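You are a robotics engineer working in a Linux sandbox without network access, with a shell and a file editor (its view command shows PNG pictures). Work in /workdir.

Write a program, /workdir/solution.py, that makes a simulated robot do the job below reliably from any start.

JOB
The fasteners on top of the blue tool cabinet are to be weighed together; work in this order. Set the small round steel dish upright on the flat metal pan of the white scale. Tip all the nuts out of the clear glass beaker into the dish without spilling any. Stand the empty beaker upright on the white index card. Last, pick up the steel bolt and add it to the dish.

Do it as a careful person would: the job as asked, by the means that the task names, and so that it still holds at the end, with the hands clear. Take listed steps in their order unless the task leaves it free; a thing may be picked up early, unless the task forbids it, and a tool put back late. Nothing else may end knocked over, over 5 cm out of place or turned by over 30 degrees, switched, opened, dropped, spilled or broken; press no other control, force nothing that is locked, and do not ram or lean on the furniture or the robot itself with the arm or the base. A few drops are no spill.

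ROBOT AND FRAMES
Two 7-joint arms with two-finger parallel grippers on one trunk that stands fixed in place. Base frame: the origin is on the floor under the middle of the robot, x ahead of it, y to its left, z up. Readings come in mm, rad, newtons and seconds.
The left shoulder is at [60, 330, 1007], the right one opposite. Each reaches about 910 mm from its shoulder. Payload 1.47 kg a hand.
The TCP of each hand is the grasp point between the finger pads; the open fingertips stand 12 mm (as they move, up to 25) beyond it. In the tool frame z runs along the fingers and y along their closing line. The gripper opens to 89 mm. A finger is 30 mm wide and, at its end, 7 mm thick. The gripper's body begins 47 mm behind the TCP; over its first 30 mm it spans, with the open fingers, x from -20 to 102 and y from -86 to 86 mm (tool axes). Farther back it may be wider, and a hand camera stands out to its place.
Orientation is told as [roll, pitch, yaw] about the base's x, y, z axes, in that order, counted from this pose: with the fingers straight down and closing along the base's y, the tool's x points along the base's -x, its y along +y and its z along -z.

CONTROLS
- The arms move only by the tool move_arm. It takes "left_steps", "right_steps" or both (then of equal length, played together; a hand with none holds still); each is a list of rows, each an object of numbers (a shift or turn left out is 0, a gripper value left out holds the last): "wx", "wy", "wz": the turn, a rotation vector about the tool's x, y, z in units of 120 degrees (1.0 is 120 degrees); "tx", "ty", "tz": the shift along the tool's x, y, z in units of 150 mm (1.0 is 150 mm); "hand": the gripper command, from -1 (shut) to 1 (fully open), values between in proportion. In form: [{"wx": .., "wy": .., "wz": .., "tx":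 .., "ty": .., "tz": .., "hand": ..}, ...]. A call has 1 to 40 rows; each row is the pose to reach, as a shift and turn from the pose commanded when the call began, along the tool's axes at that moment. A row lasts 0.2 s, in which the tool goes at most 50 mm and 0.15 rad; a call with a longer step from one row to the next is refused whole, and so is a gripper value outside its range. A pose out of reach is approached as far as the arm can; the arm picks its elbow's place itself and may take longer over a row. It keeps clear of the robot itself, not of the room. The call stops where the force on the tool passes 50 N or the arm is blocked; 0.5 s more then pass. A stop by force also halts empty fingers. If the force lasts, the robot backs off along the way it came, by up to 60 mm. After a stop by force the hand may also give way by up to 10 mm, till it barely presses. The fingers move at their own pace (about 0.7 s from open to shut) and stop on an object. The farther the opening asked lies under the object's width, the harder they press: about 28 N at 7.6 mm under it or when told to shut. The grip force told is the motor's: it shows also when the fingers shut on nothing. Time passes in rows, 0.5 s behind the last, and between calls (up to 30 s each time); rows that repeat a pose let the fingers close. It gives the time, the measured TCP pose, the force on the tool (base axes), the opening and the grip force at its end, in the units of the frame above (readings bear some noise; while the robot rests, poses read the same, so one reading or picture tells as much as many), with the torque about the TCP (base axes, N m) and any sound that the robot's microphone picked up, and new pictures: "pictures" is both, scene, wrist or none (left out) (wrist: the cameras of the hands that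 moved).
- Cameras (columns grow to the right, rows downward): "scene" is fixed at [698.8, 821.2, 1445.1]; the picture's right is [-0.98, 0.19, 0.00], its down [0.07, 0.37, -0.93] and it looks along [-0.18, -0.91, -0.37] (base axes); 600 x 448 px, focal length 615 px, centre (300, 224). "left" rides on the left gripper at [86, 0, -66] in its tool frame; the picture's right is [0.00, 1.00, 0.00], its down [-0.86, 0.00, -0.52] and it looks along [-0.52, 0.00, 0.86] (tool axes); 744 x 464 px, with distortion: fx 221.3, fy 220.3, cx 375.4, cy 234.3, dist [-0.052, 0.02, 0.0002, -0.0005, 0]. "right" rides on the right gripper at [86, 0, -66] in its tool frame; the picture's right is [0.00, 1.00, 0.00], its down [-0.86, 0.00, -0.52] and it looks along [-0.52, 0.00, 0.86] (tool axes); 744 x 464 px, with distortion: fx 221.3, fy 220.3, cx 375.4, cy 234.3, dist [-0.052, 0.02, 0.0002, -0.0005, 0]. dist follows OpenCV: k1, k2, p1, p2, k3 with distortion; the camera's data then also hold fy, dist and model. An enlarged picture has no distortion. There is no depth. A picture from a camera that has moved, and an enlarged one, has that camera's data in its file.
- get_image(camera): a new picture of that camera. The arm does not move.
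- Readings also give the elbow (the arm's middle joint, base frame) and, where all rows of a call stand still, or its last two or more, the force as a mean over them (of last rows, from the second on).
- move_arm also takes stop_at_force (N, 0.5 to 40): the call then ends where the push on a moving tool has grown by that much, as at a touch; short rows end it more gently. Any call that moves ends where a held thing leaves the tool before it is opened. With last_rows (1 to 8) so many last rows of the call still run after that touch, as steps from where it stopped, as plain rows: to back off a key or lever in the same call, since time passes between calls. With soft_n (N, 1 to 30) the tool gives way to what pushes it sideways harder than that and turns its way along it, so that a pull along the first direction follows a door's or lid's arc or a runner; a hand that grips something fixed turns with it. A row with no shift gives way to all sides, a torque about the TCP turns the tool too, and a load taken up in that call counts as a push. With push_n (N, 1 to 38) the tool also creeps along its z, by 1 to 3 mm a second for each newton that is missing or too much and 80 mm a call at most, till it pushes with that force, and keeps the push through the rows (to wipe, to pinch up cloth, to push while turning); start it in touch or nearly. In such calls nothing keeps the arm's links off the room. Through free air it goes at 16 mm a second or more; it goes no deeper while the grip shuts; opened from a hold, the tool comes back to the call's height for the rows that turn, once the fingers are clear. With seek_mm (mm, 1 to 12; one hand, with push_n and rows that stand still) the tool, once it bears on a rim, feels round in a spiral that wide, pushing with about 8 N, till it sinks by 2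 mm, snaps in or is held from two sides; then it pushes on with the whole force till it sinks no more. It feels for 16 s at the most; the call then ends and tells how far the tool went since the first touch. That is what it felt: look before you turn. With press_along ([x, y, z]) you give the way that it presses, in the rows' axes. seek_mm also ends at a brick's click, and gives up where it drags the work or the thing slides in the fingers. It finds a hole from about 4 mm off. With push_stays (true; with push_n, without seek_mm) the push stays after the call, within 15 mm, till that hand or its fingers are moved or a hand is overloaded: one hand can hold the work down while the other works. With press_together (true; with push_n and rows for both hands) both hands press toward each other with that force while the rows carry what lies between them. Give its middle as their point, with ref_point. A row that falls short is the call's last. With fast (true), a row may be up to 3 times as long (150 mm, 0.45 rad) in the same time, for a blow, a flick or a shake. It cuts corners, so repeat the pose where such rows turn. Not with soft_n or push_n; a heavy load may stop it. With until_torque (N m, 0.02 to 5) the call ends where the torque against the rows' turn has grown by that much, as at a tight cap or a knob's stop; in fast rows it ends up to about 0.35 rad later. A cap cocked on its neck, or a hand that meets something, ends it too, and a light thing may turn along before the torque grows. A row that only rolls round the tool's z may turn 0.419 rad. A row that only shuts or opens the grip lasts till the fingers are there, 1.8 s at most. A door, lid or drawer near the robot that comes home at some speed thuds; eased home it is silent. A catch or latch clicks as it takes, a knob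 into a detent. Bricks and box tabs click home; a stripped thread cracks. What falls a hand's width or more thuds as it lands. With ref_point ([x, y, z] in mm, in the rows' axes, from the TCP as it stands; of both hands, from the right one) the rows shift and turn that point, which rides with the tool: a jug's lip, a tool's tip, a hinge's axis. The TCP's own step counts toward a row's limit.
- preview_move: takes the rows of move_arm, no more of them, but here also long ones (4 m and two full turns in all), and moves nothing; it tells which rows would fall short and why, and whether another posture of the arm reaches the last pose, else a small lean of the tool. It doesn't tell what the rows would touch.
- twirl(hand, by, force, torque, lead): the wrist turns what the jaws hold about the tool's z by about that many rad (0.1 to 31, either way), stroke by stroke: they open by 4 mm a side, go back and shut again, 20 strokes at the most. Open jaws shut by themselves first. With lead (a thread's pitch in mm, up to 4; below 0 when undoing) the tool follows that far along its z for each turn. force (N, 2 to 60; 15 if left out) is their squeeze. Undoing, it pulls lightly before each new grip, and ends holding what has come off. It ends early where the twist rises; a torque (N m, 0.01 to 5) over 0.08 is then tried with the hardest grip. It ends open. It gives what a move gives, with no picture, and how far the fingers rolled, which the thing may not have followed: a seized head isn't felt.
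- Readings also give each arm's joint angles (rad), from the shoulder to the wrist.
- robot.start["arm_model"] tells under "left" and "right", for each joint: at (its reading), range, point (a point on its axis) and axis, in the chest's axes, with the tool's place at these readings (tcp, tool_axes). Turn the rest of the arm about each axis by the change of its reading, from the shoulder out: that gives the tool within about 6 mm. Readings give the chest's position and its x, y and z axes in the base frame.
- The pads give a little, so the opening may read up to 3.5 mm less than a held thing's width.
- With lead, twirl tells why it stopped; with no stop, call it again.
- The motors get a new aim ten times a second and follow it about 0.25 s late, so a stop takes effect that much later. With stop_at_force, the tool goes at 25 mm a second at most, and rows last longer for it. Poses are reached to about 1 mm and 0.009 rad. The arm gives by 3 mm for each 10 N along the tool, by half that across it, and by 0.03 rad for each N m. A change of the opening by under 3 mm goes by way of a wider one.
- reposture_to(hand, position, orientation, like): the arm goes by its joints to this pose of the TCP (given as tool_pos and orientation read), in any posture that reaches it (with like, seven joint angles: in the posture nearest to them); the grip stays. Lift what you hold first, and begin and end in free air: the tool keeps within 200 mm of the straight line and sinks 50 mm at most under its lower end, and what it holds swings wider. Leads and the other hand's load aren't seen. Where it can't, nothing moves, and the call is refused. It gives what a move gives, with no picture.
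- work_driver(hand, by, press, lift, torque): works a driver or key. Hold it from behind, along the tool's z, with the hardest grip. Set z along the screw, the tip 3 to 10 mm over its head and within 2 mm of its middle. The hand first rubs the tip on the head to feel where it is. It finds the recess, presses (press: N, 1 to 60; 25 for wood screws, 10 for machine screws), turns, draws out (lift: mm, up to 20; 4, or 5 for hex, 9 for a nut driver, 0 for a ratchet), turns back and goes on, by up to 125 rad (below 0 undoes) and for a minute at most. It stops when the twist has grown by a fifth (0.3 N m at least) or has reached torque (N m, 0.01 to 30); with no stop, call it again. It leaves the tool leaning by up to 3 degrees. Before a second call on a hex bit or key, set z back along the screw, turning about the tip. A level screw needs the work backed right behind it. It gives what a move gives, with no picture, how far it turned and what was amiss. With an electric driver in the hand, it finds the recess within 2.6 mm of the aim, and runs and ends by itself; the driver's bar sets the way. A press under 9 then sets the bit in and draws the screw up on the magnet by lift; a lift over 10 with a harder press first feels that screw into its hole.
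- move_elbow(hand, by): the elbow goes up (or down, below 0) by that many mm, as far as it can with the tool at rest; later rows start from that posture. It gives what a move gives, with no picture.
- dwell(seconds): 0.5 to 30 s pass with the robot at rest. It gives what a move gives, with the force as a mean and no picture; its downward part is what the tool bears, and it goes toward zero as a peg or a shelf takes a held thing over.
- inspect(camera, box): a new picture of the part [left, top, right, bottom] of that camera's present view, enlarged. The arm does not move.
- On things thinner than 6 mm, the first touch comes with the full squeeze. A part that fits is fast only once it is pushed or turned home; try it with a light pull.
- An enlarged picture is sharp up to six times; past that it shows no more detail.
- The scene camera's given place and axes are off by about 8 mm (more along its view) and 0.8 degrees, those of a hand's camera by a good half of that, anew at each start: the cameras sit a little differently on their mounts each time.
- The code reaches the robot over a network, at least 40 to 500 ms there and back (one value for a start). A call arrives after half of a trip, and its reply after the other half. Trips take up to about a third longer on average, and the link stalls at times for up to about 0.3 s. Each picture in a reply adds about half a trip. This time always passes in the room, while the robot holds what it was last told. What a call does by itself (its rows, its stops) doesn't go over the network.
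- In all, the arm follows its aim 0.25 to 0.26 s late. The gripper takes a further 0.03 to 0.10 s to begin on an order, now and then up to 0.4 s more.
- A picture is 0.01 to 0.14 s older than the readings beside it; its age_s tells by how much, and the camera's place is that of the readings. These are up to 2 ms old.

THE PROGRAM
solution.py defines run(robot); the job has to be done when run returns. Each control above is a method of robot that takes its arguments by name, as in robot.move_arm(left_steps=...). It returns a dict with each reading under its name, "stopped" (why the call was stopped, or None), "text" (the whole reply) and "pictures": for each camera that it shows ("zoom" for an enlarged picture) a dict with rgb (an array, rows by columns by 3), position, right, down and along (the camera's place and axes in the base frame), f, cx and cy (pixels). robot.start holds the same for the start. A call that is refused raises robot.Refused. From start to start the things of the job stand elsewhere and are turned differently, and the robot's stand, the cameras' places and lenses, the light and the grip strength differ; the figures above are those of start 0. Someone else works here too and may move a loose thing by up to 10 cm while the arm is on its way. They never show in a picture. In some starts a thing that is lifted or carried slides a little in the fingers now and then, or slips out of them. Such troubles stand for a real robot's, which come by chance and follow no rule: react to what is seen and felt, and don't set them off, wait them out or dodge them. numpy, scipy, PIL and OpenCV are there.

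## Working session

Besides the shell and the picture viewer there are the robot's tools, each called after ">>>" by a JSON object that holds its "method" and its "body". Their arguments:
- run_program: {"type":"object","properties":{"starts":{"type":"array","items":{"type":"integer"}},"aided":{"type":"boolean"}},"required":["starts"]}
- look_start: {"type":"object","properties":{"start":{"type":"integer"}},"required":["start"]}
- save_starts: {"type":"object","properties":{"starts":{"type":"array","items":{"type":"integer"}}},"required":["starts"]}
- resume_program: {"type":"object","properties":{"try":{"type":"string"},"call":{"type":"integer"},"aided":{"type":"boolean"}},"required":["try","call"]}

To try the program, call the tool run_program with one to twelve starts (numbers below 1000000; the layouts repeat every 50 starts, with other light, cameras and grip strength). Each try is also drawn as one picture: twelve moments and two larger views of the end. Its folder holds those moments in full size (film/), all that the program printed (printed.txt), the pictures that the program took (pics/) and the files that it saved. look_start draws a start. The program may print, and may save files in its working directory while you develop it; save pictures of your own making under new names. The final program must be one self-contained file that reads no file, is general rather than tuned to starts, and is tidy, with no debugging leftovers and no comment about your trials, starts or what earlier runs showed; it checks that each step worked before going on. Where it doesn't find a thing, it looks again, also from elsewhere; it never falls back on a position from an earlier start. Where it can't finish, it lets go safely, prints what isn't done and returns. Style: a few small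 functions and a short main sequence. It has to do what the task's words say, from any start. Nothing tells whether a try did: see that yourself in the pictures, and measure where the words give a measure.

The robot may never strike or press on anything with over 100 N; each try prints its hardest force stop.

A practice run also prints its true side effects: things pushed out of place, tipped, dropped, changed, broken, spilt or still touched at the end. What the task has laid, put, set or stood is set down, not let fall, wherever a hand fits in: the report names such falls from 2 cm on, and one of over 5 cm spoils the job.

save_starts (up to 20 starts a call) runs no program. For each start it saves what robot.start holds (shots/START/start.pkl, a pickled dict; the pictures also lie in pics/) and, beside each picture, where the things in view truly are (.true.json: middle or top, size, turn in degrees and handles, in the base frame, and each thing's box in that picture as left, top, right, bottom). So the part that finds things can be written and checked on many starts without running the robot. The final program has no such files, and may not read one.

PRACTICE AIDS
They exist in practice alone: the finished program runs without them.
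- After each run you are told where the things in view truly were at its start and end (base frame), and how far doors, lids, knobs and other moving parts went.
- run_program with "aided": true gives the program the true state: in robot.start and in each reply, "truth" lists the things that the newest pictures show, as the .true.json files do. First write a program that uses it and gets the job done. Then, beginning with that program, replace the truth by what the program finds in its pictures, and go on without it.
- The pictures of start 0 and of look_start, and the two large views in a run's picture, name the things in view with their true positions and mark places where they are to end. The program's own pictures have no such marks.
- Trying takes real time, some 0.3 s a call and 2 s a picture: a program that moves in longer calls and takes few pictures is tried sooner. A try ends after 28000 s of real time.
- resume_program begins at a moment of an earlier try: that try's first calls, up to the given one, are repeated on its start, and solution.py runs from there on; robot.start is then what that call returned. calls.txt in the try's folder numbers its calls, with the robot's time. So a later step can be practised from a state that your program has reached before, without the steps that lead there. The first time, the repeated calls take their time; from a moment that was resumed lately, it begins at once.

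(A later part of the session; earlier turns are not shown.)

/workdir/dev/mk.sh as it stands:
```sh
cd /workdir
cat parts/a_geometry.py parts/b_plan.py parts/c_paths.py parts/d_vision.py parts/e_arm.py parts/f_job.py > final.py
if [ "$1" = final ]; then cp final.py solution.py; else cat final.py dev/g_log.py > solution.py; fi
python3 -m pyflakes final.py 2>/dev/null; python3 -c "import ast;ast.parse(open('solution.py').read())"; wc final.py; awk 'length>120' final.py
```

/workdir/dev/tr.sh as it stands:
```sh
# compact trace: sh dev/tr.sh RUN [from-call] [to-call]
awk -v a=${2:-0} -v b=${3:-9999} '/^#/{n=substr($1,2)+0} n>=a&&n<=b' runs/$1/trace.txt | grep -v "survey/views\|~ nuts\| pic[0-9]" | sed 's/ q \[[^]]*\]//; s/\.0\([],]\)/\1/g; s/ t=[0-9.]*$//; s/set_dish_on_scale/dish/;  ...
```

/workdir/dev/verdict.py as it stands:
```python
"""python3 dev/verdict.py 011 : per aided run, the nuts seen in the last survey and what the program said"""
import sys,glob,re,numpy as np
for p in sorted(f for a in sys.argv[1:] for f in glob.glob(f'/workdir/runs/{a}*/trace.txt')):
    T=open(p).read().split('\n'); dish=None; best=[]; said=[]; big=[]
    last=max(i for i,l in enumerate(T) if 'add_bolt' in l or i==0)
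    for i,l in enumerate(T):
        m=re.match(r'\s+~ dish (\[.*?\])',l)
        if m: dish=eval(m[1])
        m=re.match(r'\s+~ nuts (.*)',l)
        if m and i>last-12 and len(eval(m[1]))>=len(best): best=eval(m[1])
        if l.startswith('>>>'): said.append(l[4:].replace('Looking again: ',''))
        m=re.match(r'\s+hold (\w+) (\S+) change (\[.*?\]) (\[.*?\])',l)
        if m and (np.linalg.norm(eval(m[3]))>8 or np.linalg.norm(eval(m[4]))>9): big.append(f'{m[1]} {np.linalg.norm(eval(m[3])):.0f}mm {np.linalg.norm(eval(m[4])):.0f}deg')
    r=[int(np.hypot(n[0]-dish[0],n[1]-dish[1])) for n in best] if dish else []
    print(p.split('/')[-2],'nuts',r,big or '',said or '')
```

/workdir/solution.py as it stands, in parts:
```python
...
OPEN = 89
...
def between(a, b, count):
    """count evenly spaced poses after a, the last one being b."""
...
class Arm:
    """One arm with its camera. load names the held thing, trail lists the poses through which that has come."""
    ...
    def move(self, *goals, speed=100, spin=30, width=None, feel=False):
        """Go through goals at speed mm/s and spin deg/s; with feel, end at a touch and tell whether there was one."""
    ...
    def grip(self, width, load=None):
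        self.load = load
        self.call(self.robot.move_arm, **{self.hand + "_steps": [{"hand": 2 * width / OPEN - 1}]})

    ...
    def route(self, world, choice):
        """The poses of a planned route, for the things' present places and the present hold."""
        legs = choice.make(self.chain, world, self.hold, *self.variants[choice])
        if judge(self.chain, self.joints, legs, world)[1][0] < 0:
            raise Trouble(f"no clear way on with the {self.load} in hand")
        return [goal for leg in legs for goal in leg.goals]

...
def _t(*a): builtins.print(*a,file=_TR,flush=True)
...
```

>>> {"method": "run_program", "body": {"starts": [53,54,52,62,63,64,65,66,67,68], "aided": true}}

```text
start 53: the program ran to its end; ended at 233 s after 119 calls; force stops 0; side effects: none; picture: runs/011_start53/film.png
truly, at the start (base frame, mm): steel parts dish middle [753.0, -231.0, 981.0], turned 99.0 degrees; bench scale pan top [637.0, 140.0, 1030.0], turned -90.0 degrees; lab beaker middle [557.0, -162.0, 1007.0], turned 90.0 degrees; card top [528.0, -58.0, 962.0], turned 7.0 degrees; bolt middle [455.0, 45.0, 969.0], turned -98.0 degrees; nut dish top [753.0, -231.0, 974.0], turned 99.0 degrees; index card middle [528.0, -58.0, 961.0], turned -169.0 degrees
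truly, at the end (base frame, mm): steel parts dish middle [633.0, 129.0, 1051.0], turned 151.0 degrees; bench scale pan top [637.0, 140.0, 1030.0], turned -90.0 degrees; lab beaker middle [528.0, -59.0, 1010.0], turned 151.0 degrees; nut middle [645.0, 135.0, 1048.0], turned -49.0 degrees; nut middle [630.0, 108.0, 1048.0], turned 127.0 degrees; nut middle [665.0, 146.0, 1052.0], turned 21.0 degrees; nut middle [614.0, 128.0, 1048.0], turned -19.0 degrees; card top [528.0, -58.0, 962.0], turned 7.0 degrees; bolt middle [631.0, 129.0, 1057.0], turned -91.0 degrees; nut dish top [633.0, 129.0, 1044.0], turned 151.0 degrees; insulating tape middle [248.0, -590.0, 869.0], turned -90.0 degrees; tester power switch middle [476.0, -605.0, 910.0], turned to -30.0 degrees (shut -30.0, open 30.0); cell tester plug middle [536.0, -495.0, 916.0], turned -90.0 degrees; tester mode dial middle [476.0, -697.0, 910.0], turned to -66.0 degrees (shut -66.0, open 66.0)
truly, parts that move: tester power switch turns from -30 (shut) to 30 (open) degrees: -30 at the start, -30 to -30 on the way, -30 at the end; tester mode dial turns from -66 (shut) to 66 (open) degrees: -66 at the start, -66 to -66 on the way, -66 at the end; scale power key slides from 0 (shut) to 2 (open) mm: -0 at the start, -0 to -0 on the way, -0 at the end; scale tare key slides from 0 (shut) to 2 (open) mm: -0 at the start, -0 to -0 on the way, -0 at the end; top tool cabinet drawer slides from 0 (shut) to 375 (open) mm: 0 at the start, 0 to 0 on the way, 0 at the end; first aid cabinet door turns from 0 (shut) to 105 (open) degrees: 0 at the start, 0 to 0 on the way, 0 at the end; second tool cabinet drawer slides from 0 (shut) to 375 (open) mm: 0 at the start, 0 to 0 on the way, 0 at the end; third tool cabinet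 drawer slides from 0 (shut) to 375 (open) mm: 0 at the start, 0 to 0 on the way, 0 at the end

start 54: the program ran to its end; ended at 301 s after 120 calls; force stops 0; side effects: none; picture: runs/011_start54/film.png
truly, at the start (base frame, mm): steel parts dish middle [774.0, 41.0, 981.0], turned 86.0 degrees; bench scale pan top [608.0, 278.0, 1031.0], turned -90.0 degrees; lab beaker middle [528.0, -24.0, 1007.0], turned 90.0 degrees; card top [685.0, -122.0, 962.0], turned 161.0 degrees; bolt middle [515.0, -100.0, 969.0], turned -143.0 degrees; nut dish top [774.0, 41.0, 974.0], turned 86.0 degrees; bench scale middle [640.0, 278.0, 996.0], turned 90.0 degrees
truly, at the end (base frame, mm): steel parts dish middle [605.0, 279.0, 1052.0], turned 89.0 degrees; bench scale pan top [608.0, 278.0, 1031.0], turned -90.0 degrees; lab beaker middle [684.0, -124.0, 1010.0], turned 89.0 degrees; nut middle [578.0, 239.0, 1049.0], turned -28.0 degrees; nut middle [608.0, 228.0, 1049.0], turned 4.0 degrees; nut middle [607.0, 290.0, 1049.0], turned 59.0 degrees; nut middle [647.0, 248.0, 1049.0], turned -84.0 degrees; card top [685.0, -122.0, 962.0], turned 161.0 degrees; bolt middle [604.0, 274.0, 1058.0], turned -111.0 degrees; nut dish top [605.0, 279.0, 1045.0], turned 89.0 degrees; insulating tape middle [298.0, -490.0, 869.0], turned -90.0 degrees; marker pen middle [268.0, -700.0, 869.0], turned -82.0 degrees; tester power switch middle [526.0, -505.0, 910.0], turned to -30.0 degrees (shut -30.0, open 30.0); tester mode dial middle [527.0, -597.0, 910.0], turned to -66.0 degrees (shut -66.0, open 66.0); tester start button middle [531.0, -675.0, 910.0], slid to -0.0 (shut 0.0, open 4.0)
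truly, parts that move: tester power switch turns from -30 (shut) to 30 (open) degrees: -30 at the start, -30 to -30 on the way, -30 at the end; tester mode dial turns from -66 (shut) to 66 (open) degrees: -66 at the start, -66 to -66 on the way, -66 at the end; tester start button slides from 0 (shut) to 4 (open) mm: -0 at the start, -0 to -0 on the way, -0 at the end; scale power key slides from 0 (shut) to 2 (open) mm: -0 at the start, -0 to -0 on the way, -0 at the end; scale tare key slides from 0 (shut) to 2 (open) mm: -0 at the start, -0 to -0 on the way, -0 at the end; top tool cabinet drawer slides from 0 (shut) to 375 (open) mm: 0 at the start, 0 to 0 on the way, 0 at the end; first aid cabinet door turns from 0 (shut) to 105 (open) degrees: 0 at the start, 0 to 0 on the way, 0 at the end; second tool cabinet drawer slides from 0 (shut) to 375 (open) mm: 0 at the start, 0 to 0 on the way, 0 at the end

start 52: the program ran to its end; ended at 422 s after 213 calls; force stops 0; side effects: none; picture: runs/011_start52/film.png
truly, at the start (base frame, mm): steel parts dish middle [665.0, -70.0, 981.0], turned 90.0 degrees; bench scale pan top [565.0, 190.0, 1030.0], turned -90.0 degrees; lab beaker middle [485.0, -112.0, 1007.0], turned 90.0 degrees; card top [704.0, -219.0, 962.0], turned -167.0 degrees; bolt middle [500.0, -18.0, 969.0], turned -130.0 degrees; nut dish top [665.0, -70.0, 974.0], turned 90.0 degrees; bench scale middle [597.0, 190.0, 995.0], turned 90.0 degrees
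truly, at the end (base frame, mm): steel parts dish middle [557.0, 191.0, 1051.0], turned 147.0 degrees; bench scale pan top [565.0, 190.0, 1030.0], turned -90.0 degrees; lab beaker middle [703.0, -219.0, 1010.0], turned 76.0 degrees; nut middle [609.0, 185.0, 1052.0], turned 142.0 degrees; nut middle [559.0, 157.0, 1048.0], turned 175.0 degrees; nut middle [542.0, 195.0, 1048.0], turned -154.0 degrees; nut middle [546.0, 169.0, 1052.0], turned -88.0 degrees; card top [704.0, -219.0, 962.0], turned -167.0 degrees; bolt middle [546.0, 191.0, 1058.0], turned -129.0 degrees; nut dish top [557.0, 191.0, 1044.0], turned 147.0 degrees; insulating tape middle [298.0, -540.0, 869.0], turned -90.0 degrees; tester power switch middle [526.0, -555.0, 910.0], turned to -30.0 degrees (shut -30.0, open 30.0); marker pen middle [268.0, -750.0, 869.0], turned -82.0 degrees; tester mode dial middle [527.0, -647.0, 910.0], turned to -66.0 degrees (shut -66.0, open 66.0); cell tester plug middle [586.0, -445.0, 916.0], turned -90.0 degrees
truly, parts that move: tester power switch turns from -30 (shut) to 30 (open) degrees: -30 at the start, -30 to -30 on the way, -30 at the end; tester mode dial turns from -66 (shut) to 66 (open) degrees: -66 at the start, -66 to -66 on the way, -66 at the end; scale power key slides from 0 (shut) to 2 (open) mm: -0 at the start, -0 to -0 on the way, -0 at the end; scale tare key slides from 0 (shut) to 2 (open) mm: -0 at the start, -0 to -0 on the way, -0 at the end; top tool cabinet drawer slides from 0 (shut) to 375 (open) mm: 0 at the start, 0 to 0 on the way, 0 at the end; first aid cabinet door turns from 0 (shut) to 105 (open) degrees: 0 at the start, 0 to 0 on the way, 0 at the end; second tool cabinet drawer slides from 0 (shut) to 375 (open)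 mm: 0 at the start, 0 to 0 on the way, 0 at the end; third tool cabinet drawer slides from 0 (shut) to 375 (open) mm: 0 at the start, 0 to 0 on the way, 0 at the end
Looking again: the beaker is not between the fingers
Looking again: the bolt is not between the fingers
Looking again: the bolt is not between the fingers

start 62: the program ran to its end; ended at 261 s after 120 calls; force stops 0; side effects: none; picture: runs/011_start62/film.png
truly, at the start (base frame, mm): steel parts dish middle [764.0, -130.0, 981.0], turned 53.0 degrees; bench scale pan top [645.0, 190.0, 1030.0], turned -90.0 degrees; lab beaker middle [565.0, -112.0, 1007.0], turned 90.0 degrees; card top [558.0, -234.0, 962.0], turned -35.0 degrees; bolt middle [490.0, 12.0, 969.0], turned 107.0 degrees; nut dish top [764.0, -130.0, 974.0], turned 53.0 degrees; index card middle [558.0, -234.0, 961.0], turned 149.0 degrees
truly, at the end (base frame, mm): steel parts dish middle [635.0, 178.0, 1051.0], turned 82.0 degrees; bench scale pan top [645.0, 190.0, 1030.0], turned -90.0 degrees; lab beaker middle [555.0, -234.0, 1010.0], turned 56.0 degrees; nut middle [652.0, 176.0, 1052.0], turned -35.0 degrees; nut middle [590.0, 198.0, 1052.0], turned 158.0 degrees; nut middle [630.0, 147.0, 1048.0], turned 3.0 degrees; nut middle [635.0, 199.0, 1048.0], turned 92.0 degrees; card top [558.0, -233.0, 962.0], turned -35.0 degrees; bolt middle [636.0, 177.0, 1057.0], turned 117.0 degrees; nut dish top [635.0, 178.0, 1044.0], turned 82.0 degrees; insulating tape middle [298.0, -540.0, 869.0], turned -90.0 degrees; tester power switch middle [526.0, -555.0, 910.0], turned to -30.0 degrees (shut -30.0, open 30.0); marker pen middle [268.0, -750.0, 869.0], turned -82.0 degrees; tester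 mode dial middle [526.0, -647.0, 910.0], turned to -66.0 degrees (shut -66.0, open 66.0); cell tester plug middle [586.0, -445.0, 916.0], turned -90.0 degrees
truly, parts that move: tester power switch turns from -30 (shut) to 30 (open) degrees: -30 at the start, -30 to -30 on the way, -30 at the end; tester mode dial turns from -66 (shut) to 66 (open) degrees: -66 at the start, -66 to -66 on the way, -66 at the end; scale power key slides from 0 (shut) to 2 (open) mm: -0 at the start, -0 to -0 on the way, -0 at the end; scale tare key slides from 0 (shut) to 2 (open) mm: -0 at the start, -0 to -0 on the way, -0 at the end; top tool cabinet drawer slides from 0 (shut) to 375 (open) mm: 0 at the start, 0 to 0 on the way, 0 at the end; first aid cabinet door turns from 0 (shut) to 105 (open) degrees: 0 at the start, 0 to 0 on the way, 0 at the end; second tool cabinet drawer slides from 0 (shut) to 375 (open) mm: 0 at the start, 0 to 0 on the way, 0 at the end; third tool cabinet drawer slides from 0 (shut) to 375 (open) mm: 0 at the start, 0 to 0 on the way, 0 at the end

start 63: the program ran to its end; ended at 244 s after 120 calls; force stops 0; side effects: none; picture: runs/011_start63/film.png
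truly, at the start (base frame, mm): steel parts dish middle [729.0, -273.0, 981.0], turned 7.0 degrees; bench scale pan top [659.0, 140.0, 1030.0], turned -90.0 degrees; lab beaker middle [579.0, -162.0, 1007.0], turned 90.0 degrees; card top [564.0, -284.0, 962.0], turned -15.0 degrees; bolt middle [481.0, 85.0, 969.0], turned -32.0 degrees; nut dish top [729.0, -273.0, 974.0], turned 7.0 degrees; index card middle [564.0, -284.0, 961.0], turned 169.0 degrees; bench scale middle [691.0, 140.0, 995.0], turned 90.0 degrees; top tool cabinet drawer middle [569.0, -30.0, 872.0], slid to 0.0 (shut 0.0, open 375.0)
truly, at the end (base frame, mm): steel parts dish middle [659.0, 138.0, 1051.0], turned 50.0 degrees; bench scale pan top [659.0, 140.0, 1030.0], turned -90.0 degrees; lab beaker middle [563.0, -285.0, 1010.0], turned 65.0 degrees; nut middle [683.0, 131.0, 1048.0], turned -114.0 degrees; nut middle [629.0, 123.0, 1052.0], turned 168.0 degrees; nut middle [685.0, 94.0, 1048.0], turned -129.0 degrees; nut middle [640.0, 90.0, 1048.0], turned -43.0 degrees; card top [564.0, -284.0, 962.0], turned -15.0 degrees; bolt middle [663.0, 136.0, 1057.0], turned -19.0 degrees; nut dish top [659.0, 138.0, 1044.0], turned 50.0 degrees; insulating tape middle [298.0, -590.0, 869.0], turned -90.0 degrees; tester power switch middle [526.0, -605.0, 910.0], turned to -30.0 degrees (shut -30.0, open 30.0); cell tester plug middle [586.0, -495.0, 916.0], turned -90.0 degrees; tester mode dial middle [527.0, -697.0, 910.0], turned to -66.0 degrees (shut -66.0, open 66.0); marker pen middle [268.0, -800.0, 869.0], turned -82.0 degrees
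truly, parts that move: top tool cabinet drawer slides from 0 (shut) to 375 (open) mm: 0 at the start, 0 to 0 on the way, 0 at the end; tester power switch turns from -30 (shut) to 30 (open) degrees: -30 at the start, -30 to -30 on the way, -30 at the end; tester mode dial turns from -66 (shut) to 66 (open) degrees: -66 at the start, -66 to -66 on the way, -66 at the end; scale power key slides from 0 (shut) to 2 (open) mm: -0 at the start, -0 to -0 on the way, -0 at the end; scale tare key slides from 0 (shut) to 2 (open) mm: -0 at the start, -0 to -0 on the way, -0 at the end; first aid cabinet door turns from 0 (shut) to 105 (open) degrees: 0 at the start, 0 to 0 on the way, 0 at the end; second tool cabinet drawer slides from 0 (shut) to 375 (open) mm: 0 at the start, 0 to 0 on the way, 0 at the end; third tool cabinet drawer slides from 0 (shut) to 375 (open) mm: 0 at the start, 0 to 0 on the way, 0 at the end

start 64: the program ran to its end; ended at 267 s after 120 calls; force stops 0; side effects: none; picture: runs/011_start64/film.png
truly, at the start (base frame, mm): steel parts dish middle [797.0, -70.0, 981.0], turned 90.0 degrees; bench scale pan top [697.0, 190.0, 1030.0], turned -90.0 degrees; lab beaker middle [617.0, -112.0, 1007.0], turned 90.0 degrees; card top [722.0, -228.0, 962.0], turned -105.0 degrees; bolt middle [540.0, 210.0, 969.0], turned 110.0 degrees; nut dish top [797.0, -70.0, 974.0], turned 90.0 degrees
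truly, at the end (base frame, mm): steel parts dish middle [696.0, 190.0, 1051.0], turned 92.0 degrees; bench scale pan top [697.0, 190.0, 1030.0], turned -90.0 degrees; lab beaker middle [722.0, -230.0, 1010.0], turned 37.0 degrees; nut middle [726.0, 156.0, 1048.0], turned -54.0 degrees; nut middle [734.0, 206.0, 1052.0], turned -172.0 degrees; nut middle [689.0, 153.0, 1052.0], turned 47.0 degrees; nut middle [689.0, 177.0, 1052.0], turned 33.0 degrees; card top [722.0, -228.0, 962.0], turned -105.0 degrees; bolt middle [701.0, 191.0, 1053.0], turned 125.0 degrees; nut dish top [696.0, 190.0, 1044.0], turned 92.0 degrees; insulating tape middle [298.0, -540.0, 869.0], turned -90.0 degrees; tester power switch middle [526.0, -555.0, 910.0], turned to -30.0 degrees (shut -30.0, open 30.0); marker pen middle [268.0, -750.0, 869.0], turned -82.0 degrees; tester mode dial middle [526.0, -647.0, 910.0], turned to -66.0 degrees (shut -66.0, open 66.0); cell tester plug middle [586.0, -445.0, 916.0], turned -90.0 degrees
truly, parts that move: tester power switch turns from -30 (shut) to 30 (open) degrees: -30 at the start, -30 to -30 on the way, -30 at the end; tester mode dial turns from -66 (shut) to 66 (open) degrees: -66 at the start, -66 to -66 on the way, -66 at the end; scale power key slides from 0 (shut) to 2 (open) mm: -0 at the start, -0 to -0 on the way, -0 at the end; top tool cabinet drawer slides from 0 (shut) to 375 (open) mm: 0 at the start, 0 to 0 on the way, 0 at the end; scale tare key slides from 0 (shut) to 2 (open) mm: -0 at the start, -0 to -0 on the way, -0 at the end; first aid cabinet door turns from 0 (shut) to 105 (open) degrees: 0 at the start, 0 to 0 on the way, 0 at the end; second tool cabinet drawer slides from 0 (shut) to 375 (open) mm: 0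 at the start, 0 to 0 on the way, 0 at the end; third tool cabinet drawer slides from 0 (shut) to 375 (open) mm: 0 at the start, 0 to 0 on the way, 0 at the end

start 65: the program ran to its end; ended at 266 s after 120 calls; force stops 0; side effects: none; picture: runs/011_start65/film.png
truly, at the start (base frame, mm): steel parts dish middle [762.0, -160.0, 981.0], turned 179.0 degrees; bench scale pan top [674.0, 190.0, 1030.0], turned -90.0 degrees; lab beaker middle [594.0, -112.0, 1007.0], turned 90.0 degrees; card top [583.0, -217.0, 962.0], turned -168.0 degrees; bolt middle [493.0, 87.0, 969.0], turned -46.0 degrees; nut dish top [762.0, -160.0, 974.0], turned 179.0 degrees
truly, at the end (base frame, mm): steel parts dish middle [668.0, 186.0, 1051.0], turned 174.0 degrees; bench scale pan top [674.0, 190.0, 1030.0], turned -90.0 degrees; lab beaker middle [579.0, -218.0, 1010.0], turned 56.0 degrees; nut middle [634.0, 160.0, 1048.0], turned 1.0 degrees; nut middle [689.0, 168.0, 1048.0], turned 126.0 degrees; nut middle [649.0, 151.0, 1048.0], turned 115.0 degrees; nut middle [660.0, 189.0, 1048.0], turned 36.0 degrees; card top [583.0, -217.0, 962.0], turned -168.0 degrees; bolt middle [671.0, 186.0, 1059.0], turned -17.0 degrees; nut dish top [668.0, 186.0, 1044.0], turned 174.0 degrees; insulating tape middle [298.0, -540.0, 869.0], turned -90.0 degrees; tester power switch middle [526.0, -555.0, 910.0], turned to -30.0 degrees (shut -30.0, open 30.0); marker pen middle [268.0, -750.0, 869.0], turned -82.0 degrees; tester mode dial middle [527.0, -647.0, 910.0], turned to -66.0 degrees (shut -66.0, open 66.0); cell tester plug middle [586.0, -445.0, 916.0], turned -90.0 degrees
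truly, parts that move: tester power switch turns from -30 (shut) to 30 (open) degrees: -30 at the start, -30 to -30 on the way, -30 at the end; tester mode dial turns from -66 (shut) to 66 (open) degrees: -66 at the start, -66 to -66 on the way, -66 at the end; scale power key slides from 0 (shut) to 2 (open) mm: -0 at the start, -0 to -0 on the way, -0 at the end; scale tare key slides from 0 (shut) to 2 (open) mm: -0 at the start, -0 to -0 on the way, -0 at the end; top tool cabinet drawer slides from 0 (shut) to 375 (open) mm: 0 at the start, 0 to 0 on the way, 0 at the end; first aid cabinet door turns from 0 (shut) to 105 (open) degrees: 0 at the start, 0 to 0 on the way, 0 at the end; second tool cabinet drawer slides from 0 (shut) to 375 (open) mm: 0 at the start, 0 to 0 on the way, 0 at the end; third tool cabinet drawer slides from 0 (shut) to 375 (open) mm: 0 at the start, 0 to 0 on the way, 0 at the end

start 66: the program ran to its end; ended at 283 s after 120 calls; force stops 0; side effects: none; picture: runs/011_start66/film.png
truly, at the start (base frame, mm): steel parts dish middle [820.0, -45.0, 981.0], turned -5.0 degrees; bench scale pan top [682.0, 240.0, 1030.0], turned -90.0 degrees; lab beaker middle [602.0, -62.0, 1007.0], turned 90.0 degrees; card top [614.0, -198.0, 962.0], turned 86.0 degrees; bolt middle [511.0, -111.0, 969.0], turned 2.0 degrees; nut dish top [820.0, -45.0, 974.0], turned -5.0 degrees
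truly, at the end (base frame, mm): steel parts dish middle [676.0, 233.0, 1051.0], turned 9.0 degrees; bench scale pan top [682.0, 240.0, 1030.0], turned -90.0 degrees; lab beaker middle [614.0, -196.0, 1010.0], turned 46.0 degrees; nut middle [695.0, 217.0, 1048.0], turned -136.0 degrees; nut middle [679.0, 259.0, 1052.0], turned 117.0 degrees; nut middle [654.0, 183.0, 1052.0], turned 1.0 degrees; nut middle [666.0, 201.0, 1048.0], turned -98.0 degrees; card top [615.0, -198.0, 962.0], turned 86.0 degrees; bolt middle [678.0, 229.0, 1053.0], turned 28.0 degrees; nut dish top [676.0, 233.0, 1044.0], turned 9.0 degrees; insulating tape middle [298.0, -490.0, 869.0], turned -90.0 degrees; marker pen middle [268.0, -700.0, 869.0], turned -82.0 degrees; tester power switch middle [526.0, -505.0, 910.0], turned to -30.0 degrees (shut -30.0, open 30.0); tester mode dial middle [527.0, -597.0, 910.0], turned to -66.0 degrees (shut -66.0, open 66.0); tester start button middle [531.0, -675.0, 910.0], slid to -0.0 (shut 0.0, open 4.0)
truly, parts that move: tester power switch turns from -30 (shut) to 30 (open) degrees: -30 at the start, -30 to -30 on the way, -30 at the end; tester mode dial turns from -66 (shut) to 66 (open) degrees: -66 at the start, -66 to -66 on the way, -66 at the end; tester start button slides from 0 (shut) to 4 (open) mm: -0 at the start, -0 to -0 on the way, -0 at the end; scale power key slides from 0 (shut) to 2 (open) mm: -0 at the start, -0 to -0 on the way, -0 at the end; top tool cabinet drawer slides from 0 (shut) to 375 (open) mm: 0 at the start, 0 to 0 on the way, 0 at the end; scale tare key slides from 0 (shut) to 2 (open) mm: -0 at the start, -0 to -0 on the way, -0 at the end; first aid cabinet door turns from 0 (shut) to 105 (open) degrees: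 0 at the start, 0 to 0 on the way, 0 at the end; second tool cabinet drawer slides from 0 (shut) to 375 (open) mm: 0 at the start, 0 to 0 on the way, 0 at the end

start 67: the program ran to its end; ended at 242 s after 122 calls; force stops 0; side effects: none; picture: runs/011_start67/film.png
truly, at the start (base frame, mm): steel parts dish middle [777.0, -198.0, 981.0], turned 7.0 degrees; bench scale pan top [608.0, 169.0, 1030.0], turned -90.0 degrees; lab beaker middle [528.0, -115.0, 1007.0], turned 90.0 degrees; card top [501.0, -268.0, 962.0], turned 84.0 degrees; bolt middle [580.0, -14.0, 969.0], turned -22.0 degrees; nut dish top [777.0, -198.0, 974.0], turned 7.0 degrees; bench scale middle [640.0, 169.0, 995.0], turned 90.0 degrees; index card middle [501.0, -268.0, 961.0], turned -92.0 degrees; top tool cabinet drawer middle [569.0, -30.0, 872.0], slid to 0.0 (shut 0.0, open 375.0); scale power key middle [756.0, 234.0, 1015.0], slid to -0.0 (shut 0.0, open 2.0); scale tare key middle [756.0, 269.0, 1015.0], slid to -0.0 (shut 0.0, open 2.0); first aid cabinet door middle [756.0, -31.0, 1580.0], turned to 0.0 degrees (shut 0.0, open 105.0)
truly, at the end (base frame, mm): steel parts dish middle [609.0, 171.0, 1051.0], turned 56.0 degrees; bench scale pan top [608.0, 169.0, 1030.0], turned -90.0 degrees; lab beaker middle [500.0, -268.0, 1010.0], turned 54.0 degrees; nut middle [618.0, 127.0, 1048.0], turned 4.0 degrees; nut middle [598.0, 126.0, 1052.0], turned -147.0 degrees; nut middle [612.0, 144.0, 1048.0], turned 32.0 degrees; nut middle [631.0, 167.0, 1052.0], turned 133.0 degrees; card top [501.0, -268.0, 962.0], turned 84.0 degrees; bolt middle [611.0, 165.0, 1053.0], turned -34.0 degrees; nut dish top [609.0, 171.0, 1044.0], turned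 56.0 degrees; insulating tape middle [298.0, -590.0, 869.0], turned -90.0 degrees; tester power switch middle [526.0, -605.0, 910.0], turned to -30.0 degrees (shut -30.0, open 30.0); index card middle [501.0, -268.0, 961.0], turned -92.0 degrees; cell tester plug middle [586.0, -495.0, 916.0], turned -90.0 degrees; tester mode dial middle [526.0, -697.0, 910.0], turned to -66.0 degrees (shut -66.0, open 66.0); marker pen middle [268.0, -800.0, 869.0], turned -82.0 degrees
truly, parts that move: top tool cabinet drawer slides from 0 (shut) to 375 (open) mm: 0 at the start, 0 to 0 on the way, 0 at the end; scale power key slides from 0 (shut) to 2 (open) mm: -0 at the start, -0 to -0 on the way, -0 at the end; scale tare key slides from 0 (shut) to 2 (open) mm: -0 at the start, -0 to -0 on the way, -0 at the end; first aid cabinet door turns from 0 (shut) to 105 (open) degrees: 0 at the start, 0 to 0 on the way, 0 at the end; tester power switch turns from -30 (shut) to 30 (open) degrees: -30 at the start, -30 to -30 on the way, -30 at the end; tester mode dial turns from -66 (shut) to 66 (open) degrees: -66 at the start, -66 to -66 on the way, -66 at the end; second tool cabinet drawer slides from 0 (shut) to 375 (open) mm: 0 at the start, 0 to 0 on the way, 0 at the end; third tool cabinet drawer slides from 0 (shut) to 375 (open) mm: 0 at the start, 0 to 0 on the way, 0 at the end

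start 68: the program ran to its end; ended at 333 s after 148 calls; force stops 0; side effects: none; picture: runs/011_start68/film.png
truly, at the start (base frame, mm): steel parts dish middle [727.0, -158.0, 981.0], turned -178.0 degrees; bench scale pan top [565.0, 190.0, 1030.0], turned -90.0 degrees; lab beaker middle [485.0, -112.0, 1007.0], turned 90.0 degrees; card top [532.0, -243.0, 962.0], turned -31.0 degrees; bolt middle [620.0, 6.0, 969.0], turned -92.0 degrees; nut dish top [727.0, -158.0, 974.0], turned -178.0 degrees; index card middle [532.0, -243.0, 961.0], turned 153.0 degrees; bench scale middle [597.0, 190.0, 995.0], turned 90.0 degrees
truly, at the end (base frame, mm): steel parts dish middle [565.0, 186.0, 1051.0], turned -145.0 degrees; bench scale pan top [565.0, 190.0, 1030.0], turned -90.0 degrees; lab beaker middle [530.0, -246.0, 1010.0], turned 92.0 degrees; nut middle [567.0, 160.0, 1052.0], turned -68.0 degrees; nut middle [521.0, 187.0, 1048.0], turned 62.0 degrees; nut middle [573.0, 140.0, 1052.0], turned 103.0 degrees; nut middle [531.0, 172.0, 1052.0], turned -124.0 degrees; card top [532.0, -243.0, 962.0], turned -31.0 degrees; bolt middle [550.0, 182.0, 1050.0], turned -87.0 degrees; nut dish top [565.0, 186.0, 1044.0], turned -145.0 degrees; insulating tape middle [298.0, -540.0, 869.0], turned -90.0 degrees; tester power switch middle [526.0, -555.0, 910.0], turned to -30.0 degrees (shut -30.0, open 30.0); marker pen middle [268.0, -750.0, 869.0], turned -82.0 degrees; tester mode dial middle [526.0, -647.0, 910.0], turned to -66.0 degrees (shut -66.0, open 66.0); cell tester plug middle [586.0, -445.0, 916.0], turned -90.0 degrees
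truly, parts that move: tester power switch turns from -30 (shut) to 30 (open) degrees: -30 at the start, -30 to -30 on the way, -30 at the end; tester mode dial turns from -66 (shut) to 66 (open) degrees: -66 at the start, -66 to -66 on the way, -66 at the end; scale power key slides from 0 (shut) to 2 (open) mm: -0 at the start, -0 to -0 on the way, -0 at the end; scale tare key slides from 0 (shut) to 2 (open) mm: -0 at the start, -0 to -0 on the way, -0 at the end; top tool cabinet drawer slides from 0 (shut) to 375 (open) mm: 0 at the start, 0 to 0 on the way, 0 at the end; first aid cabinet door turns from 0 (shut) to 105 (open) degrees: 0 at the start, 0 to 0 on the way, 0 at the end; second tool cabinet drawer slides from 0 (shut) to 375 (open) mm: 0 at the start, 0 to 0 on the way, 0 at the end; third tool cabinet drawer slides from 0 (shut) to 375 (open) mm: 0 at the start, 0 to 0 on the way, 0 at the end
Looking again: the bolt is no longer where it was
```

```bash
cd /workdir && python3 dev/verdict.py 011; python3 dev/sum.py 011 | cut -c1-110; for r in 010_start50 010_start52 011_start52; do grep -v "pic[0-9]\|~ nuts" runs/$r/trace.txt | grep -B2 -A3 "not between" | grep -v ">>>\|^--\|find\|free_hands" | sed 's/ q \[[^]]*\]//; s/; the commanded.*one//' | cut -c1-175; done
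```

```text
011_start52 nuts []  ['the beaker is not between the fingers', 'the bolt is not between the fingers', 'the bolt is not between the fingers']
011_start53 nuts [13, 21, 36, 19] ['dish 8mm 4deg'] 
011_start54 nuts []  
011_start62 nuts [17, 49, 31, 21] ['dish 9mm 5deg'] 
011_start63 nuts [25, 33, 51, 51] ['dish 10mm 5deg'] 
011_start64 nuts [45, 41, 37, 14]  
011_start65 nuts []  
011_start66 nuts [25, 26, 54, 33] ['dish 12mm 4deg'] 
011_start67 nuts [42, 46, 24, 22]  
011_start68 nuts []  ['the bolt is no longer where it was']
                      hold beaker  n= 80 min 0.70 (63) med 0.81 max 0.88
                      hold dish    n= 20 min 0.81 (67) med 0.87 max 0.91
                      indish       n= 10 min 0.81 (66) med 0.88 max 0.96
                      nut          n= 20 min 0.20 (52) med 0.25 max 0.32
add_bolt              dish         n= 10 min 0.68 (52) med 0.77 max 0.88  err med 1 max 3 (62)
add_bolt/app          bolt         n= 39 min 0.54 (68) med 0.76 max 0.82  err med 3 max 8 (64)
dish                  dish         n= 10 min 0.76 (67) med 0.83 max 0.86  err med 2 max 3 (54)
dish/app              dish         n= 40 min 0.77 (63) med 0.92 max 0.96  err med 2 max 5 (63)
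pour_nuts/app         beaker       n= 44 min 0.51 (63) med 0.65 max 0.74  err med 2 max 4 (53)
pour_nuts/review_beakerdish         n= 20 min 0.71 (63) med 0.81 max 0.86  err med 1 max 3 (63)
stand                 beaker       n= 10 min 0.59 (54) med 0.67 max 0.73  err med 2 max 5 (52)
stand                 card         n= 20 min 0.87 (52) med 0.92 max 0.96  err med 1 max 3 (63)
survey                beaker       n= 24 min 0.47 (52) med 0.58 max 0.65  err med 2 max 5 (64)
survey                bolt         n= 14 min 0.69 (62) med 0.73 max 0.78  err med 1 max 2 (52)
survey                cabinet      n= 10 min 0.43 (53) med 0.49 max 0.54
survey                card         n= 24 min 0.85 (53) med 0.95 max 0.99  err med 1 max 3 (64)
survey                dish         n= 24 min 0.74 (64) med 0.80 max 0.90  err med 2 max 4 (63)
survey                pan          n= 24 min 0.84 (53) med 0.88 max 0.91  err med 2 max 3 (53)
survey/find_cabinet   cabinet      n= 10 min 0.40 (67) med 0.50 max 0.55
#32 79.9 set_dish_on_scale/pick_up r [685.4, -266.4, 1113.7] F [-1.2, -0.3, 0.4] w 0.0 STOPPED stopped in row 10 (right hand): the held thing left the tool 
      ~ dish [707, -236, 982] yaw -55.0 tilt 1
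#34 84.3 survey/views/bring/take_posture r [249.2, -507.1, 1207.7] F [-0.6, 0.0, -1.1] w 0.0  
#35 87.1 survey/views/bring/take_posture l [540.3, 162.6, 1247.2] F [0.2, 0.0, -0.5] w 88.8  
#32 74.5 set_dish_on_scale/pick_up r [603.3, -103.1, 1112.9] F [-0.7, 0.5, 1.4] w 0.2 STOPPED stopped in row 10 (right hand): the held thing left the tool 
      ~ dish [642, -82, 981] yaw 99.0 tilt 0
#34 79.8 survey/views/bring/take_posture r [249.6, -506.4, 1206.6] F [0.0, 0.7, 1.2] w 0.2  
#35 81.8 survey/views/bring/take_posture l [541.7, 163.0, 1245.8] F [0.3, -0.6, -0.7] w 88.8  
#54 115.6 pour_nuts/pick_up r [482.1, -107.3, 1132.7] F [-0.4, -0.3, 1.3] w 0.0 STOPPED stopped in row 10 (right hand): the held thing left the tool 
      ~ beaker [491, -106, 1007] yaw 88.0 tilt 0
#56 119.9 survey/views/bring/take_posture r [249.2, -506.7, 1206.7] F [0.2, 0.8, -0.4] w 0.0  
#57 121.8 survey/views/bring/take_posture l [541.2, 163.7, 1245.8] F [0.3, 0.4, -1.1] w 88.8  
#124 261.9 add_bolt/pick_up l [501.3, -14.8, 1069.3] F [-0.3, 0.4, 0.5] w 0.0 STOPPED stopped in row 8 (left hand): the held thing left the tool 
      ~ bolt [495, -25, 968] yaw -144.0 tilt 60
#126 266.6 survey/views/bring/take_posture l [541.1, 164.5, 1245.7] F [0.1, -0.2, 0.3] w 0.0  
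#128 268.9 survey/views/bring/take_posture l [422.0, 135.3, 1193.5] F [0.1, 0.7, 0.3] w 0.0  
#155 319.1 add_bolt/pick_up l [498.2, -20.5, 1063.9] F [0.1, 0.0, 1.3] w 0.1 STOPPED stopped in row 8 (left hand): the held thing left the tool 
      ~ bolt [482, -14, 969] yaw -135.0 tilt 0
#157 324.1 survey/views/bring/take_posture l [540.9, 164.9, 1246.3] F [0.1, 1.6, 0.2] w 0.1  
#159 326.4 survey/views/bring/take_posture l [422.3, 134.5, 1193.2] F [-0.4, 0.3, 0.0] w 0.1  
```

```bash
cd /workdir && cat > dev/h_fault.py <<'EOF'

# ---- fault injection (development only): the bolt is let go on its way to the dish
_RNG=np.random.default_rng()
_steps=steps_left
def steps_left(cell): return [s for s in _steps(cell) if s not in (pour_nuts,stand_beaker_on_card)]
_ca=Arm.carry_along; _DROPS=[0]
def _carry(self,world,choice):
    if self.load=='bolt' and _DROPS[0]<4:
        goal=self.route(world,choice)[0]
        ps=[p for p in between(self.pose,goal,40) if 90<np.hypot(*(p[:2,3]-world['dish'][:2,3]))<210]
        if ps:
            _DROPS[0]+=1; p=ps[_RNG.integers(len(ps))]
            self.move(p); _t('>>> drop at',p[:3,3].round(0)); self.grip(OPEN,'bolt')
    _ca(self,world,choice)
Arm.carry_along=_carry
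EOF
sh dev/mk.sh && cat dev/h_fault.py >> solution.py
```

```text
 1105  6164 50513 final.py
```

>>> {"method": "run_program", "body": {"starts": [69,70,71,72], "aided": true}}

```text
start 69: the program ran to its end; ended at 261 s after 112 calls; force stops 0; side effects: none; picture: runs/012_start69/film.png
truly, at the start (base frame, mm): steel parts dish middle [756.0, -146.0, 981.0], turned 91.0 degrees; bench scale pan top [633.0, 190.0, 1030.0], turned -90.0 degrees; lab beaker middle [553.0, -112.0, 1007.0], turned 90.0 degrees; card top [441.0, -157.0, 962.0], turned 85.0 degrees; bolt middle [586.0, -16.0, 969.0], turned -146.0 degrees; nut dish top [756.0, -146.0, 974.0], turned 91.0 degrees; index card middle [441.0, -157.0, 961.0], turned -91.0 degrees
truly, at the end (base frame, mm): steel parts dish middle [625.0, 182.0, 1051.0], turned 137.0 degrees; bench scale pan top [633.0, 190.0, 1030.0], turned -90.0 degrees; lab beaker middle [553.0, -112.0, 1007.0], turned 90.0 degrees; nut middle [553.0, -95.0, 968.0], turned 90.0 degrees; nut middle [553.0, -125.0, 968.0], turned 90.0 degrees; nut middle [534.0, -110.0, 968.0], turned 90.0 degrees; nut middle [572.0, -110.0, 968.0], turned 90.0 degrees; card top [441.0, -157.0, 962.0], turned 85.0 degrees; bolt middle [584.0, 89.0, 1036.0], turned -107.0 degrees; nut dish top [625.0, 182.0, 1044.0], turned 137.0 degrees; insulating tape middle [248.0, -540.0, 869.0], turned -90.0 degrees; tester power switch middle [476.0, -555.0, 910.0], turned to -30.0 degrees (shut -30.0, open 30.0); tester mode dial middle [477.0, -647.0, 910.0], turned to -66.0 degrees (shut -66.0, open 66.0); cell tester plug middle [536.0, -445.0, 916.0], turned -90.0 degrees; marker pen middle [218.0, -750.0, 869.0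], turned -82.0 degrees; tester start button middle [481.0, -725.0, 910.0], slid to -0.0 (shut 0.0, open 4.0)
truly, parts that move: tester power switch turns from -30 (shut) to 30 (open) degrees: -30 at the start, -30 to -30 on the way, -30 at the end; tester mode dial turns from -66 (shut) to 66 (open) degrees: -66 at the start, -66 to -66 on the way, -66 at the end; tester start button slides from 0 (shut) to 4 (open) mm: -0 at the start, -0 to -0 on the way, -0 at the end; scale power key slides from 0 (shut) to 2 (open) mm: -0 at the start, -0 to -0 on the way, -0 at the end; scale tare key slides from 0 (shut) to 2 (open) mm: -0 at the start, -0 to -0 on the way, -0 at the end; top tool cabinet drawer slides from 0 (shut) to 375 (open) mm: 0 at the start, 0 to 0 on the way, 0 at the end; first aid cabinet door turns from 0 (shut) to 105 (open) degrees: 0 at the start, 0 to 0 on the way, 0 at the end; second tool cabinet drawer slides from 0 (shut) to 375 (open) mm: 0 at the start, 0 to 0 on the way, 0 at the end
Looking again: the bolt is not between the fingers
Giving up: the bolt was not found
Not done: add bolt

start 70: the program ran to its end; ended at 422 s after 214 calls; force stops 0; side effects: none; picture: runs/012_start70/film.png
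truly, at the start (base frame, mm): steel parts dish middle [806.0, -96.0, 981.0], turned 38.0 degrees; bench scale pan top [643.0, 190.0, 1030.0], turned -90.0 degrees; lab beaker middle [563.0, -112.0, 1007.0], turned 90.0 degrees; card top [614.0, -251.0, 962.0], turned -17.0 degrees; bolt middle [649.0, -24.0, 969.0], turned 25.0 degrees; nut dish top [806.0, -96.0, 974.0], turned 38.0 degrees; index card middle [614.0, -251.0, 961.0], turned 167.0 degrees
truly, at the end (base frame, mm): steel parts dish middle [634.0, 187.0, 1051.0], turned 67.0 degrees; bench scale pan top [643.0, 190.0, 1030.0], turned -90.0 degrees; lab beaker middle [563.0, -112.0, 1007.0], turned 90.0 degrees; nut middle [563.0, -125.0, 968.0], turned 90.0 degrees; card top [614.0, -251.0, 962.0], turned -17.0 degrees; bolt middle [635.0, 185.0, 1051.0], turned -72.0 degrees; nut dish top [634.0, 187.0, 1044.0], turned 67.0 degrees; insulating tape middle [298.0, -540.0, 869.0], turned -90.0 degrees; tester power switch middle [526.0, -555.0, 910.0], turned to -30.0 degrees (shut -30.0, open 30.0); marker pen middle [268.0, -750.0, 869.0], turned -82.0 degrees; tester mode dial middle [526.0, -647.0, 910.0], turned to -66.0 degrees (shut -66.0, open 66.0); cell tester plug middle [586.0, -445.0, 916.0], turned -90.0 degrees
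truly, parts that move: tester power switch turns from -30 (shut) to 30 (open) degrees: -30 at the start, -30 to -30 on the way, -30 at the end; tester mode dial turns from -66 (shut) to 66 (open) degrees: -66 at the start, -66 to -66 on the way, -66 at the end; scale power key slides from 0 (shut) to 2 (open) mm: -0 at the start, -0 to -0 on the way, -0 at the end; scale tare key slides from 0 (shut) to 2 (open) mm: -0 at the start, -0 to -0 on the way, -0 at the end; top tool cabinet drawer slides from 0 (shut) to 375 (open) mm: 0 at the start, 0 to 0 on the way, 0 at the end; first aid cabinet door turns from 0 (shut) to 105 (open) degrees: 0 at the start, 0 to 0 on the way, 0 at the end; second tool cabinet drawer slides from 0 (shut) to 375 (open) mm: 0 at the start, 0 to 0 on the way, 0 at the end; third tool cabinet drawer slides from 0 (shut) to 375 (open) mm: 0 at the start, 0 to 0 on the way, 0 at the end
57 add_bolt/_carry/grip None ['heard: thud']
Looking again: the bolt is not between the fingers
90 add_bolt/_carry/grip None ['heard: thud']
Looking again: the bolt is not between the fingers
Looking again: the bolt is not between the fingers
156 add_bolt/_carry/grip None ['heard: thud']
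Looking again: the bolt is not between the fingers

start 71: the program ran to its end; ended at 520 s after 257 calls; force stops 0; side effects: none; picture: runs/012_start71/film.png
truly, at the start (base frame, mm): steel parts dish middle [787.0, -163.0, 981.0], turned 43.0 degrees; bench scale pan top [713.0, 190.0, 1031.0], turned -90.0 degrees; lab beaker middle [633.0, -112.0, 1007.0], turned 90.0 degrees; card top [518.0, -76.0, 962.0], turned 163.0 degrees; bolt middle [617.0, -245.0, 969.0], turned 22.0 degrees; nut dish top [787.0, -163.0, 974.0], turned 43.0 degrees; index card middle [518.0, -76.0, 961.0], turned -13.0 degrees
truly, at the end (base frame, mm): steel parts dish middle [701.0, 174.0, 1052.0], turned 52.0 degrees; bench scale pan top [713.0, 190.0, 1031.0], turned -90.0 degrees; lab beaker middle [633.0, -112.0, 1007.0], turned 90.0 degrees; nut middle [633.0, -95.0, 968.0], turned 90.0 degrees; nut middle [633.0, -125.0, 968.0], turned 90.0 degrees; nut middle [614.0, -110.0, 968.0], turned 90.0 degrees; nut middle [652.0, -110.0, 968.0], turned 90.0 degrees; card top [518.0, -76.0, 962.0], turned 163.0 degrees; bolt middle [673.0, 84.0, 1038.0], turned -11.0 degrees; nut dish top [701.0, 174.0, 1045.0], turned 52.0 degrees; insulating tape middle [298.0, -540.0, 869.0], turned -90.0 degrees; tester power switch middle [526.0, -555.0, 910.0], turned to -30.0 degrees (shut -30.0, open 30.0); marker pen middle [268.0, -750.0, 869.0], turned -82.0 degrees; tester mode dial middle [527.0, -647.0, 910.0], turned to -66.0 degrees (shut -66.0, open 66.0); cell tester plug middle [586.0, -445.0, 916.0], turned -90.0 degrees
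truly, parts that move: tester power switch turns from -30 (shut) to 30 (open) degrees: -30 at the start, -30 to -30 on the way, -30 at the end; tester mode dial turns from -66 (shut) to 66 (open) degrees: -66 at the start, -66 to -66 on the way, -66 at the end; top tool cabinet drawer slides from 0 (shut) to 375 (open) mm: 0 at the start, 0 to 0 on the way, 0 at the end; scale power key slides from 0 (shut) to 2 (open) mm: -0 at the start, -0 to -0 on the way, -0 at the end; scale tare key slides from 0 (shut) to 2 (open) mm: -0 at the start, -0 to -0 on the way, -0 at the end; first aid cabinet door turns from 0 (shut) to 105 (open) degrees: 0 at the start, 0 to 0 on the way, 0 at the end; second tool cabinet drawer slides from 0 (shut) to 375 (open) mm: 0 at the start, 0 to 0 on the way, 0 at the end; third tool cabinet drawer slides from 0 (shut) to 375 (open) mm: 0 at the start, 0 to 0 on the way, 0 at the end
Looking again: the bolt is not between the fingers
Looking again: stopped in row 2 (right hand): the held thing left the tool; the commanded pose is now the measured one
88 add_bolt/_carry/grip None ['heard: thud']
Looking again: the bolt is not between the fingers
122 add_bolt/_carry/grip None ['heard: thud']
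Looking again: the bolt is not between the fingers
Looking again: the left hand fell short of its goal
Looking again: the left hand fell short of its goal
Looking again: the left hand fell short of its goal
Looking again: the left hand fell short of its goal
Looking again: the bolt is not between the fingers
Giving up: the bolt was not found
Not done: add bolt

start 72: the program ran to its end; ended at 299 s after 138 calls; force stops 0; side effects: none; picture: runs/012_start72/film.png
truly, at the start (base frame, mm): steel parts dish middle [811.0, -88.0, 981.0], turned 12.0 degrees; bench scale pan top [579.0, 190.0, 1030.0], turned -90.0 degrees; lab beaker middle [499.0, -112.0, 1007.0], turned 90.0 degrees; card top [663.0, -234.0, 962.0], turned -12.0 degrees; bolt middle [539.0, 5.0, 969.0], turned -156.0 degrees; nut dish top [811.0, -88.0, 974.0], turned 12.0 degrees; bench scale middle [611.0, 190.0, 995.0], turned 90.0 degrees; index card middle [663.0, -234.0, 961.0], turned 172.0 degrees
truly, at the end (base frame, mm): steel parts dish middle [580.0, 192.0, 1051.0], turned 43.0 degrees; bench scale pan top [579.0, 190.0, 1030.0], turned -90.0 degrees; lab beaker middle [499.0, -112.0, 1007.0], turned 90.0 degrees; nut middle [499.0, -95.0, 968.0], turned 90.0 degrees; nut middle [499.0, -125.0, 968.0], turned 90.0 degrees; nut middle [480.0, -110.0, 968.0], turned 90.0 degrees; card top [663.0, -234.0, 962.0], turned -12.0 degrees; bolt middle [587.0, 65.0, 1038.0], turned -136.0 degrees; nut dish top [580.0, 192.0, 1044.0], turned 43.0 degrees; insulating tape middle [298.0, -540.0, 869.0], turned -90.0 degrees; tester power switch middle [526.0, -555.0, 910.0], turned to -30.0 degrees (shut -30.0, open 30.0); marker pen middle [268.0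, -750.0, 869.0], turned -82.0 degrees; tester mode dial middle [527.0, -647.0, 910.0], turned to -66.0 degrees (shut -66.0, open 66.0); cell tester plug middle [586.0, -445.0, 916.0], turned -90.0 degrees
truly, parts that move: tester power switch turns from -30 (shut) to 30 (open) degrees: -30 at the start, -30 to -30 on the way, -30 at the end; tester mode dial turns from -66 (shut) to 66 (open) degrees: -66 at the start, -66 to -66 on the way, -66 at the end; scale power key slides from 0 (shut) to 2 (open) mm: -0 at the start, -0 to -0 on the way, -0 at the end; scale tare key slides from 0 (shut) to 2 (open) mm: -0 at the start, -0 to -0 on the way, -0 at the end; top tool cabinet drawer slides from 0 (shut) to 375 (open) mm: 0 at the start, 0 to 0 on the way, 0 at the end; first aid cabinet door turns from 0 (shut) to 105 (open) degrees: 0 at the start, 0 to 0 on the way, 0 at the end; second tool cabinet drawer slides from 0 (shut) to 375 (open) mm: 0 at the start, 0 to 0 on the way, 0 at the end; third tool cabinet drawer slides from 0 (shut) to 375 (open) mm: 0 at the start, 0 to 0 on the way, 0 at the end
Looking again: the bolt is no longer where it was
Looking again: the bolt is not between the fingers
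Giving up: the bolt was not found
Not done: add bolt
```

```bash
cd /workdir && sh dev/tr.sh 012_start71 50 235 | grep -v "find \(pan\|dish\|beaker\|card\)\|plan \|bring" | cut -c1-165 | grep -B6 -A2 "row 2\|fell short" | head -70
```

```text
#51 111.3 add_bolt/pick_up/approach r [611.4, -245.9, 989.9] F [0.5, 0.9, 0] w 28.1 TOUCH 
#52 112.1 add_bolt/pick_up/approach r [610.2, -245.9, 991] F [0.1, 0.4, 0.3] w 28.1  
#53 113.1 add_bolt/pick_up/grip r [610, -245.9, 990.8] F [-0.3, 0, -0.1] w 9.6  
#54 115.6 add_bolt/pick_up r [611.5, -246.2, 1120] F [1, -1.1, -0.8] w 0.1  
  ~ bolt [575, -161, 969] yaw 18.0 tilt 102
>>> Looking again: the bolt is not between the fingers
#55 116.4 free_hands/rise r [611.6, -246, 1120.6] F [-0.4, 0.7, 0] w 0.1 STOPPED stopped in row 2 (right hand): the held thing left the tool; the comm
  ~ bolt [577, -164, 966] yaw 22.0 tilt 120
>>> Looking again: stopped in row 2 (right hand): the held thing left the tool; the commanded pose is now the measured one
#56 117.8 free_hands/rise r [572.7, -251, 1179.2] F [-0.4, 0.2, -0.7] w 0.1  
  find bolt n=8 0.63 [576, -162, 960] yaw 28 err 2 
--
>>> Looking again: the bolt is not between the fingers
#123 247.3 free_hands/rise l [514.8, 77.2, 1178.1] F [0.6, -0.1, -0.6] w 88.2  
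  find bolt n=8 0.53 [619, 33, 960] yaw 53 err 3 
#143 290.2 add_bolt/pick_up/approach l [601.5, 36, 1078.6] F [0.4, -0.1, -0.6] w 28.2  
  find bolt n=1 0.52 [621, 37, 960] yaw 55 err 3 
#145 291.9 add_bolt/pick_up/approach l [606.8, 36.2, 1056] F [-7.3, 1.3, 18.8] w 29.3  
>>> Looking again: the left hand fell short of its goal
#146 294.0 free_hands/rise l [519.6, 83.1, 1167.1] F [0.1, 0.8, 0.6] w 27.8  
>>> Looking again: the left hand fell short of its goal
  find bolt n=8 0.53 [619, 34, 960] yaw 53 err 2 
#166 336.6 add_bolt/pick_up/approach l [600.8, 38.1, 1077.4] F [0.1, 0.4, -0.3] w 27.8  
  find bolt n=1 0.53 [621, 37, 960] yaw 55 err 3 
#168 338.3 add_bolt/pick_up/approach l [606.8, 38.9, 1056.8] F [-8.2, 0.7, 17.6] w 29.2  
>>> Looking again: the left hand fell short of its goal
#169 340.2 free_hands/rise l [519.6, 87.7, 1167.4] F [-0.4, -0.2, 0.6] w 27.9  
>>> Looking again: the left hand fell short of its goal
  find bolt n=8 0.53 [619, 34, 960] yaw 53 err 2 
#188 377.5 add_bolt/pick_up/approach r [580.2, -16.4, 1062.4] F [-0.4, 0.2, -0.6] w 28.0  
```

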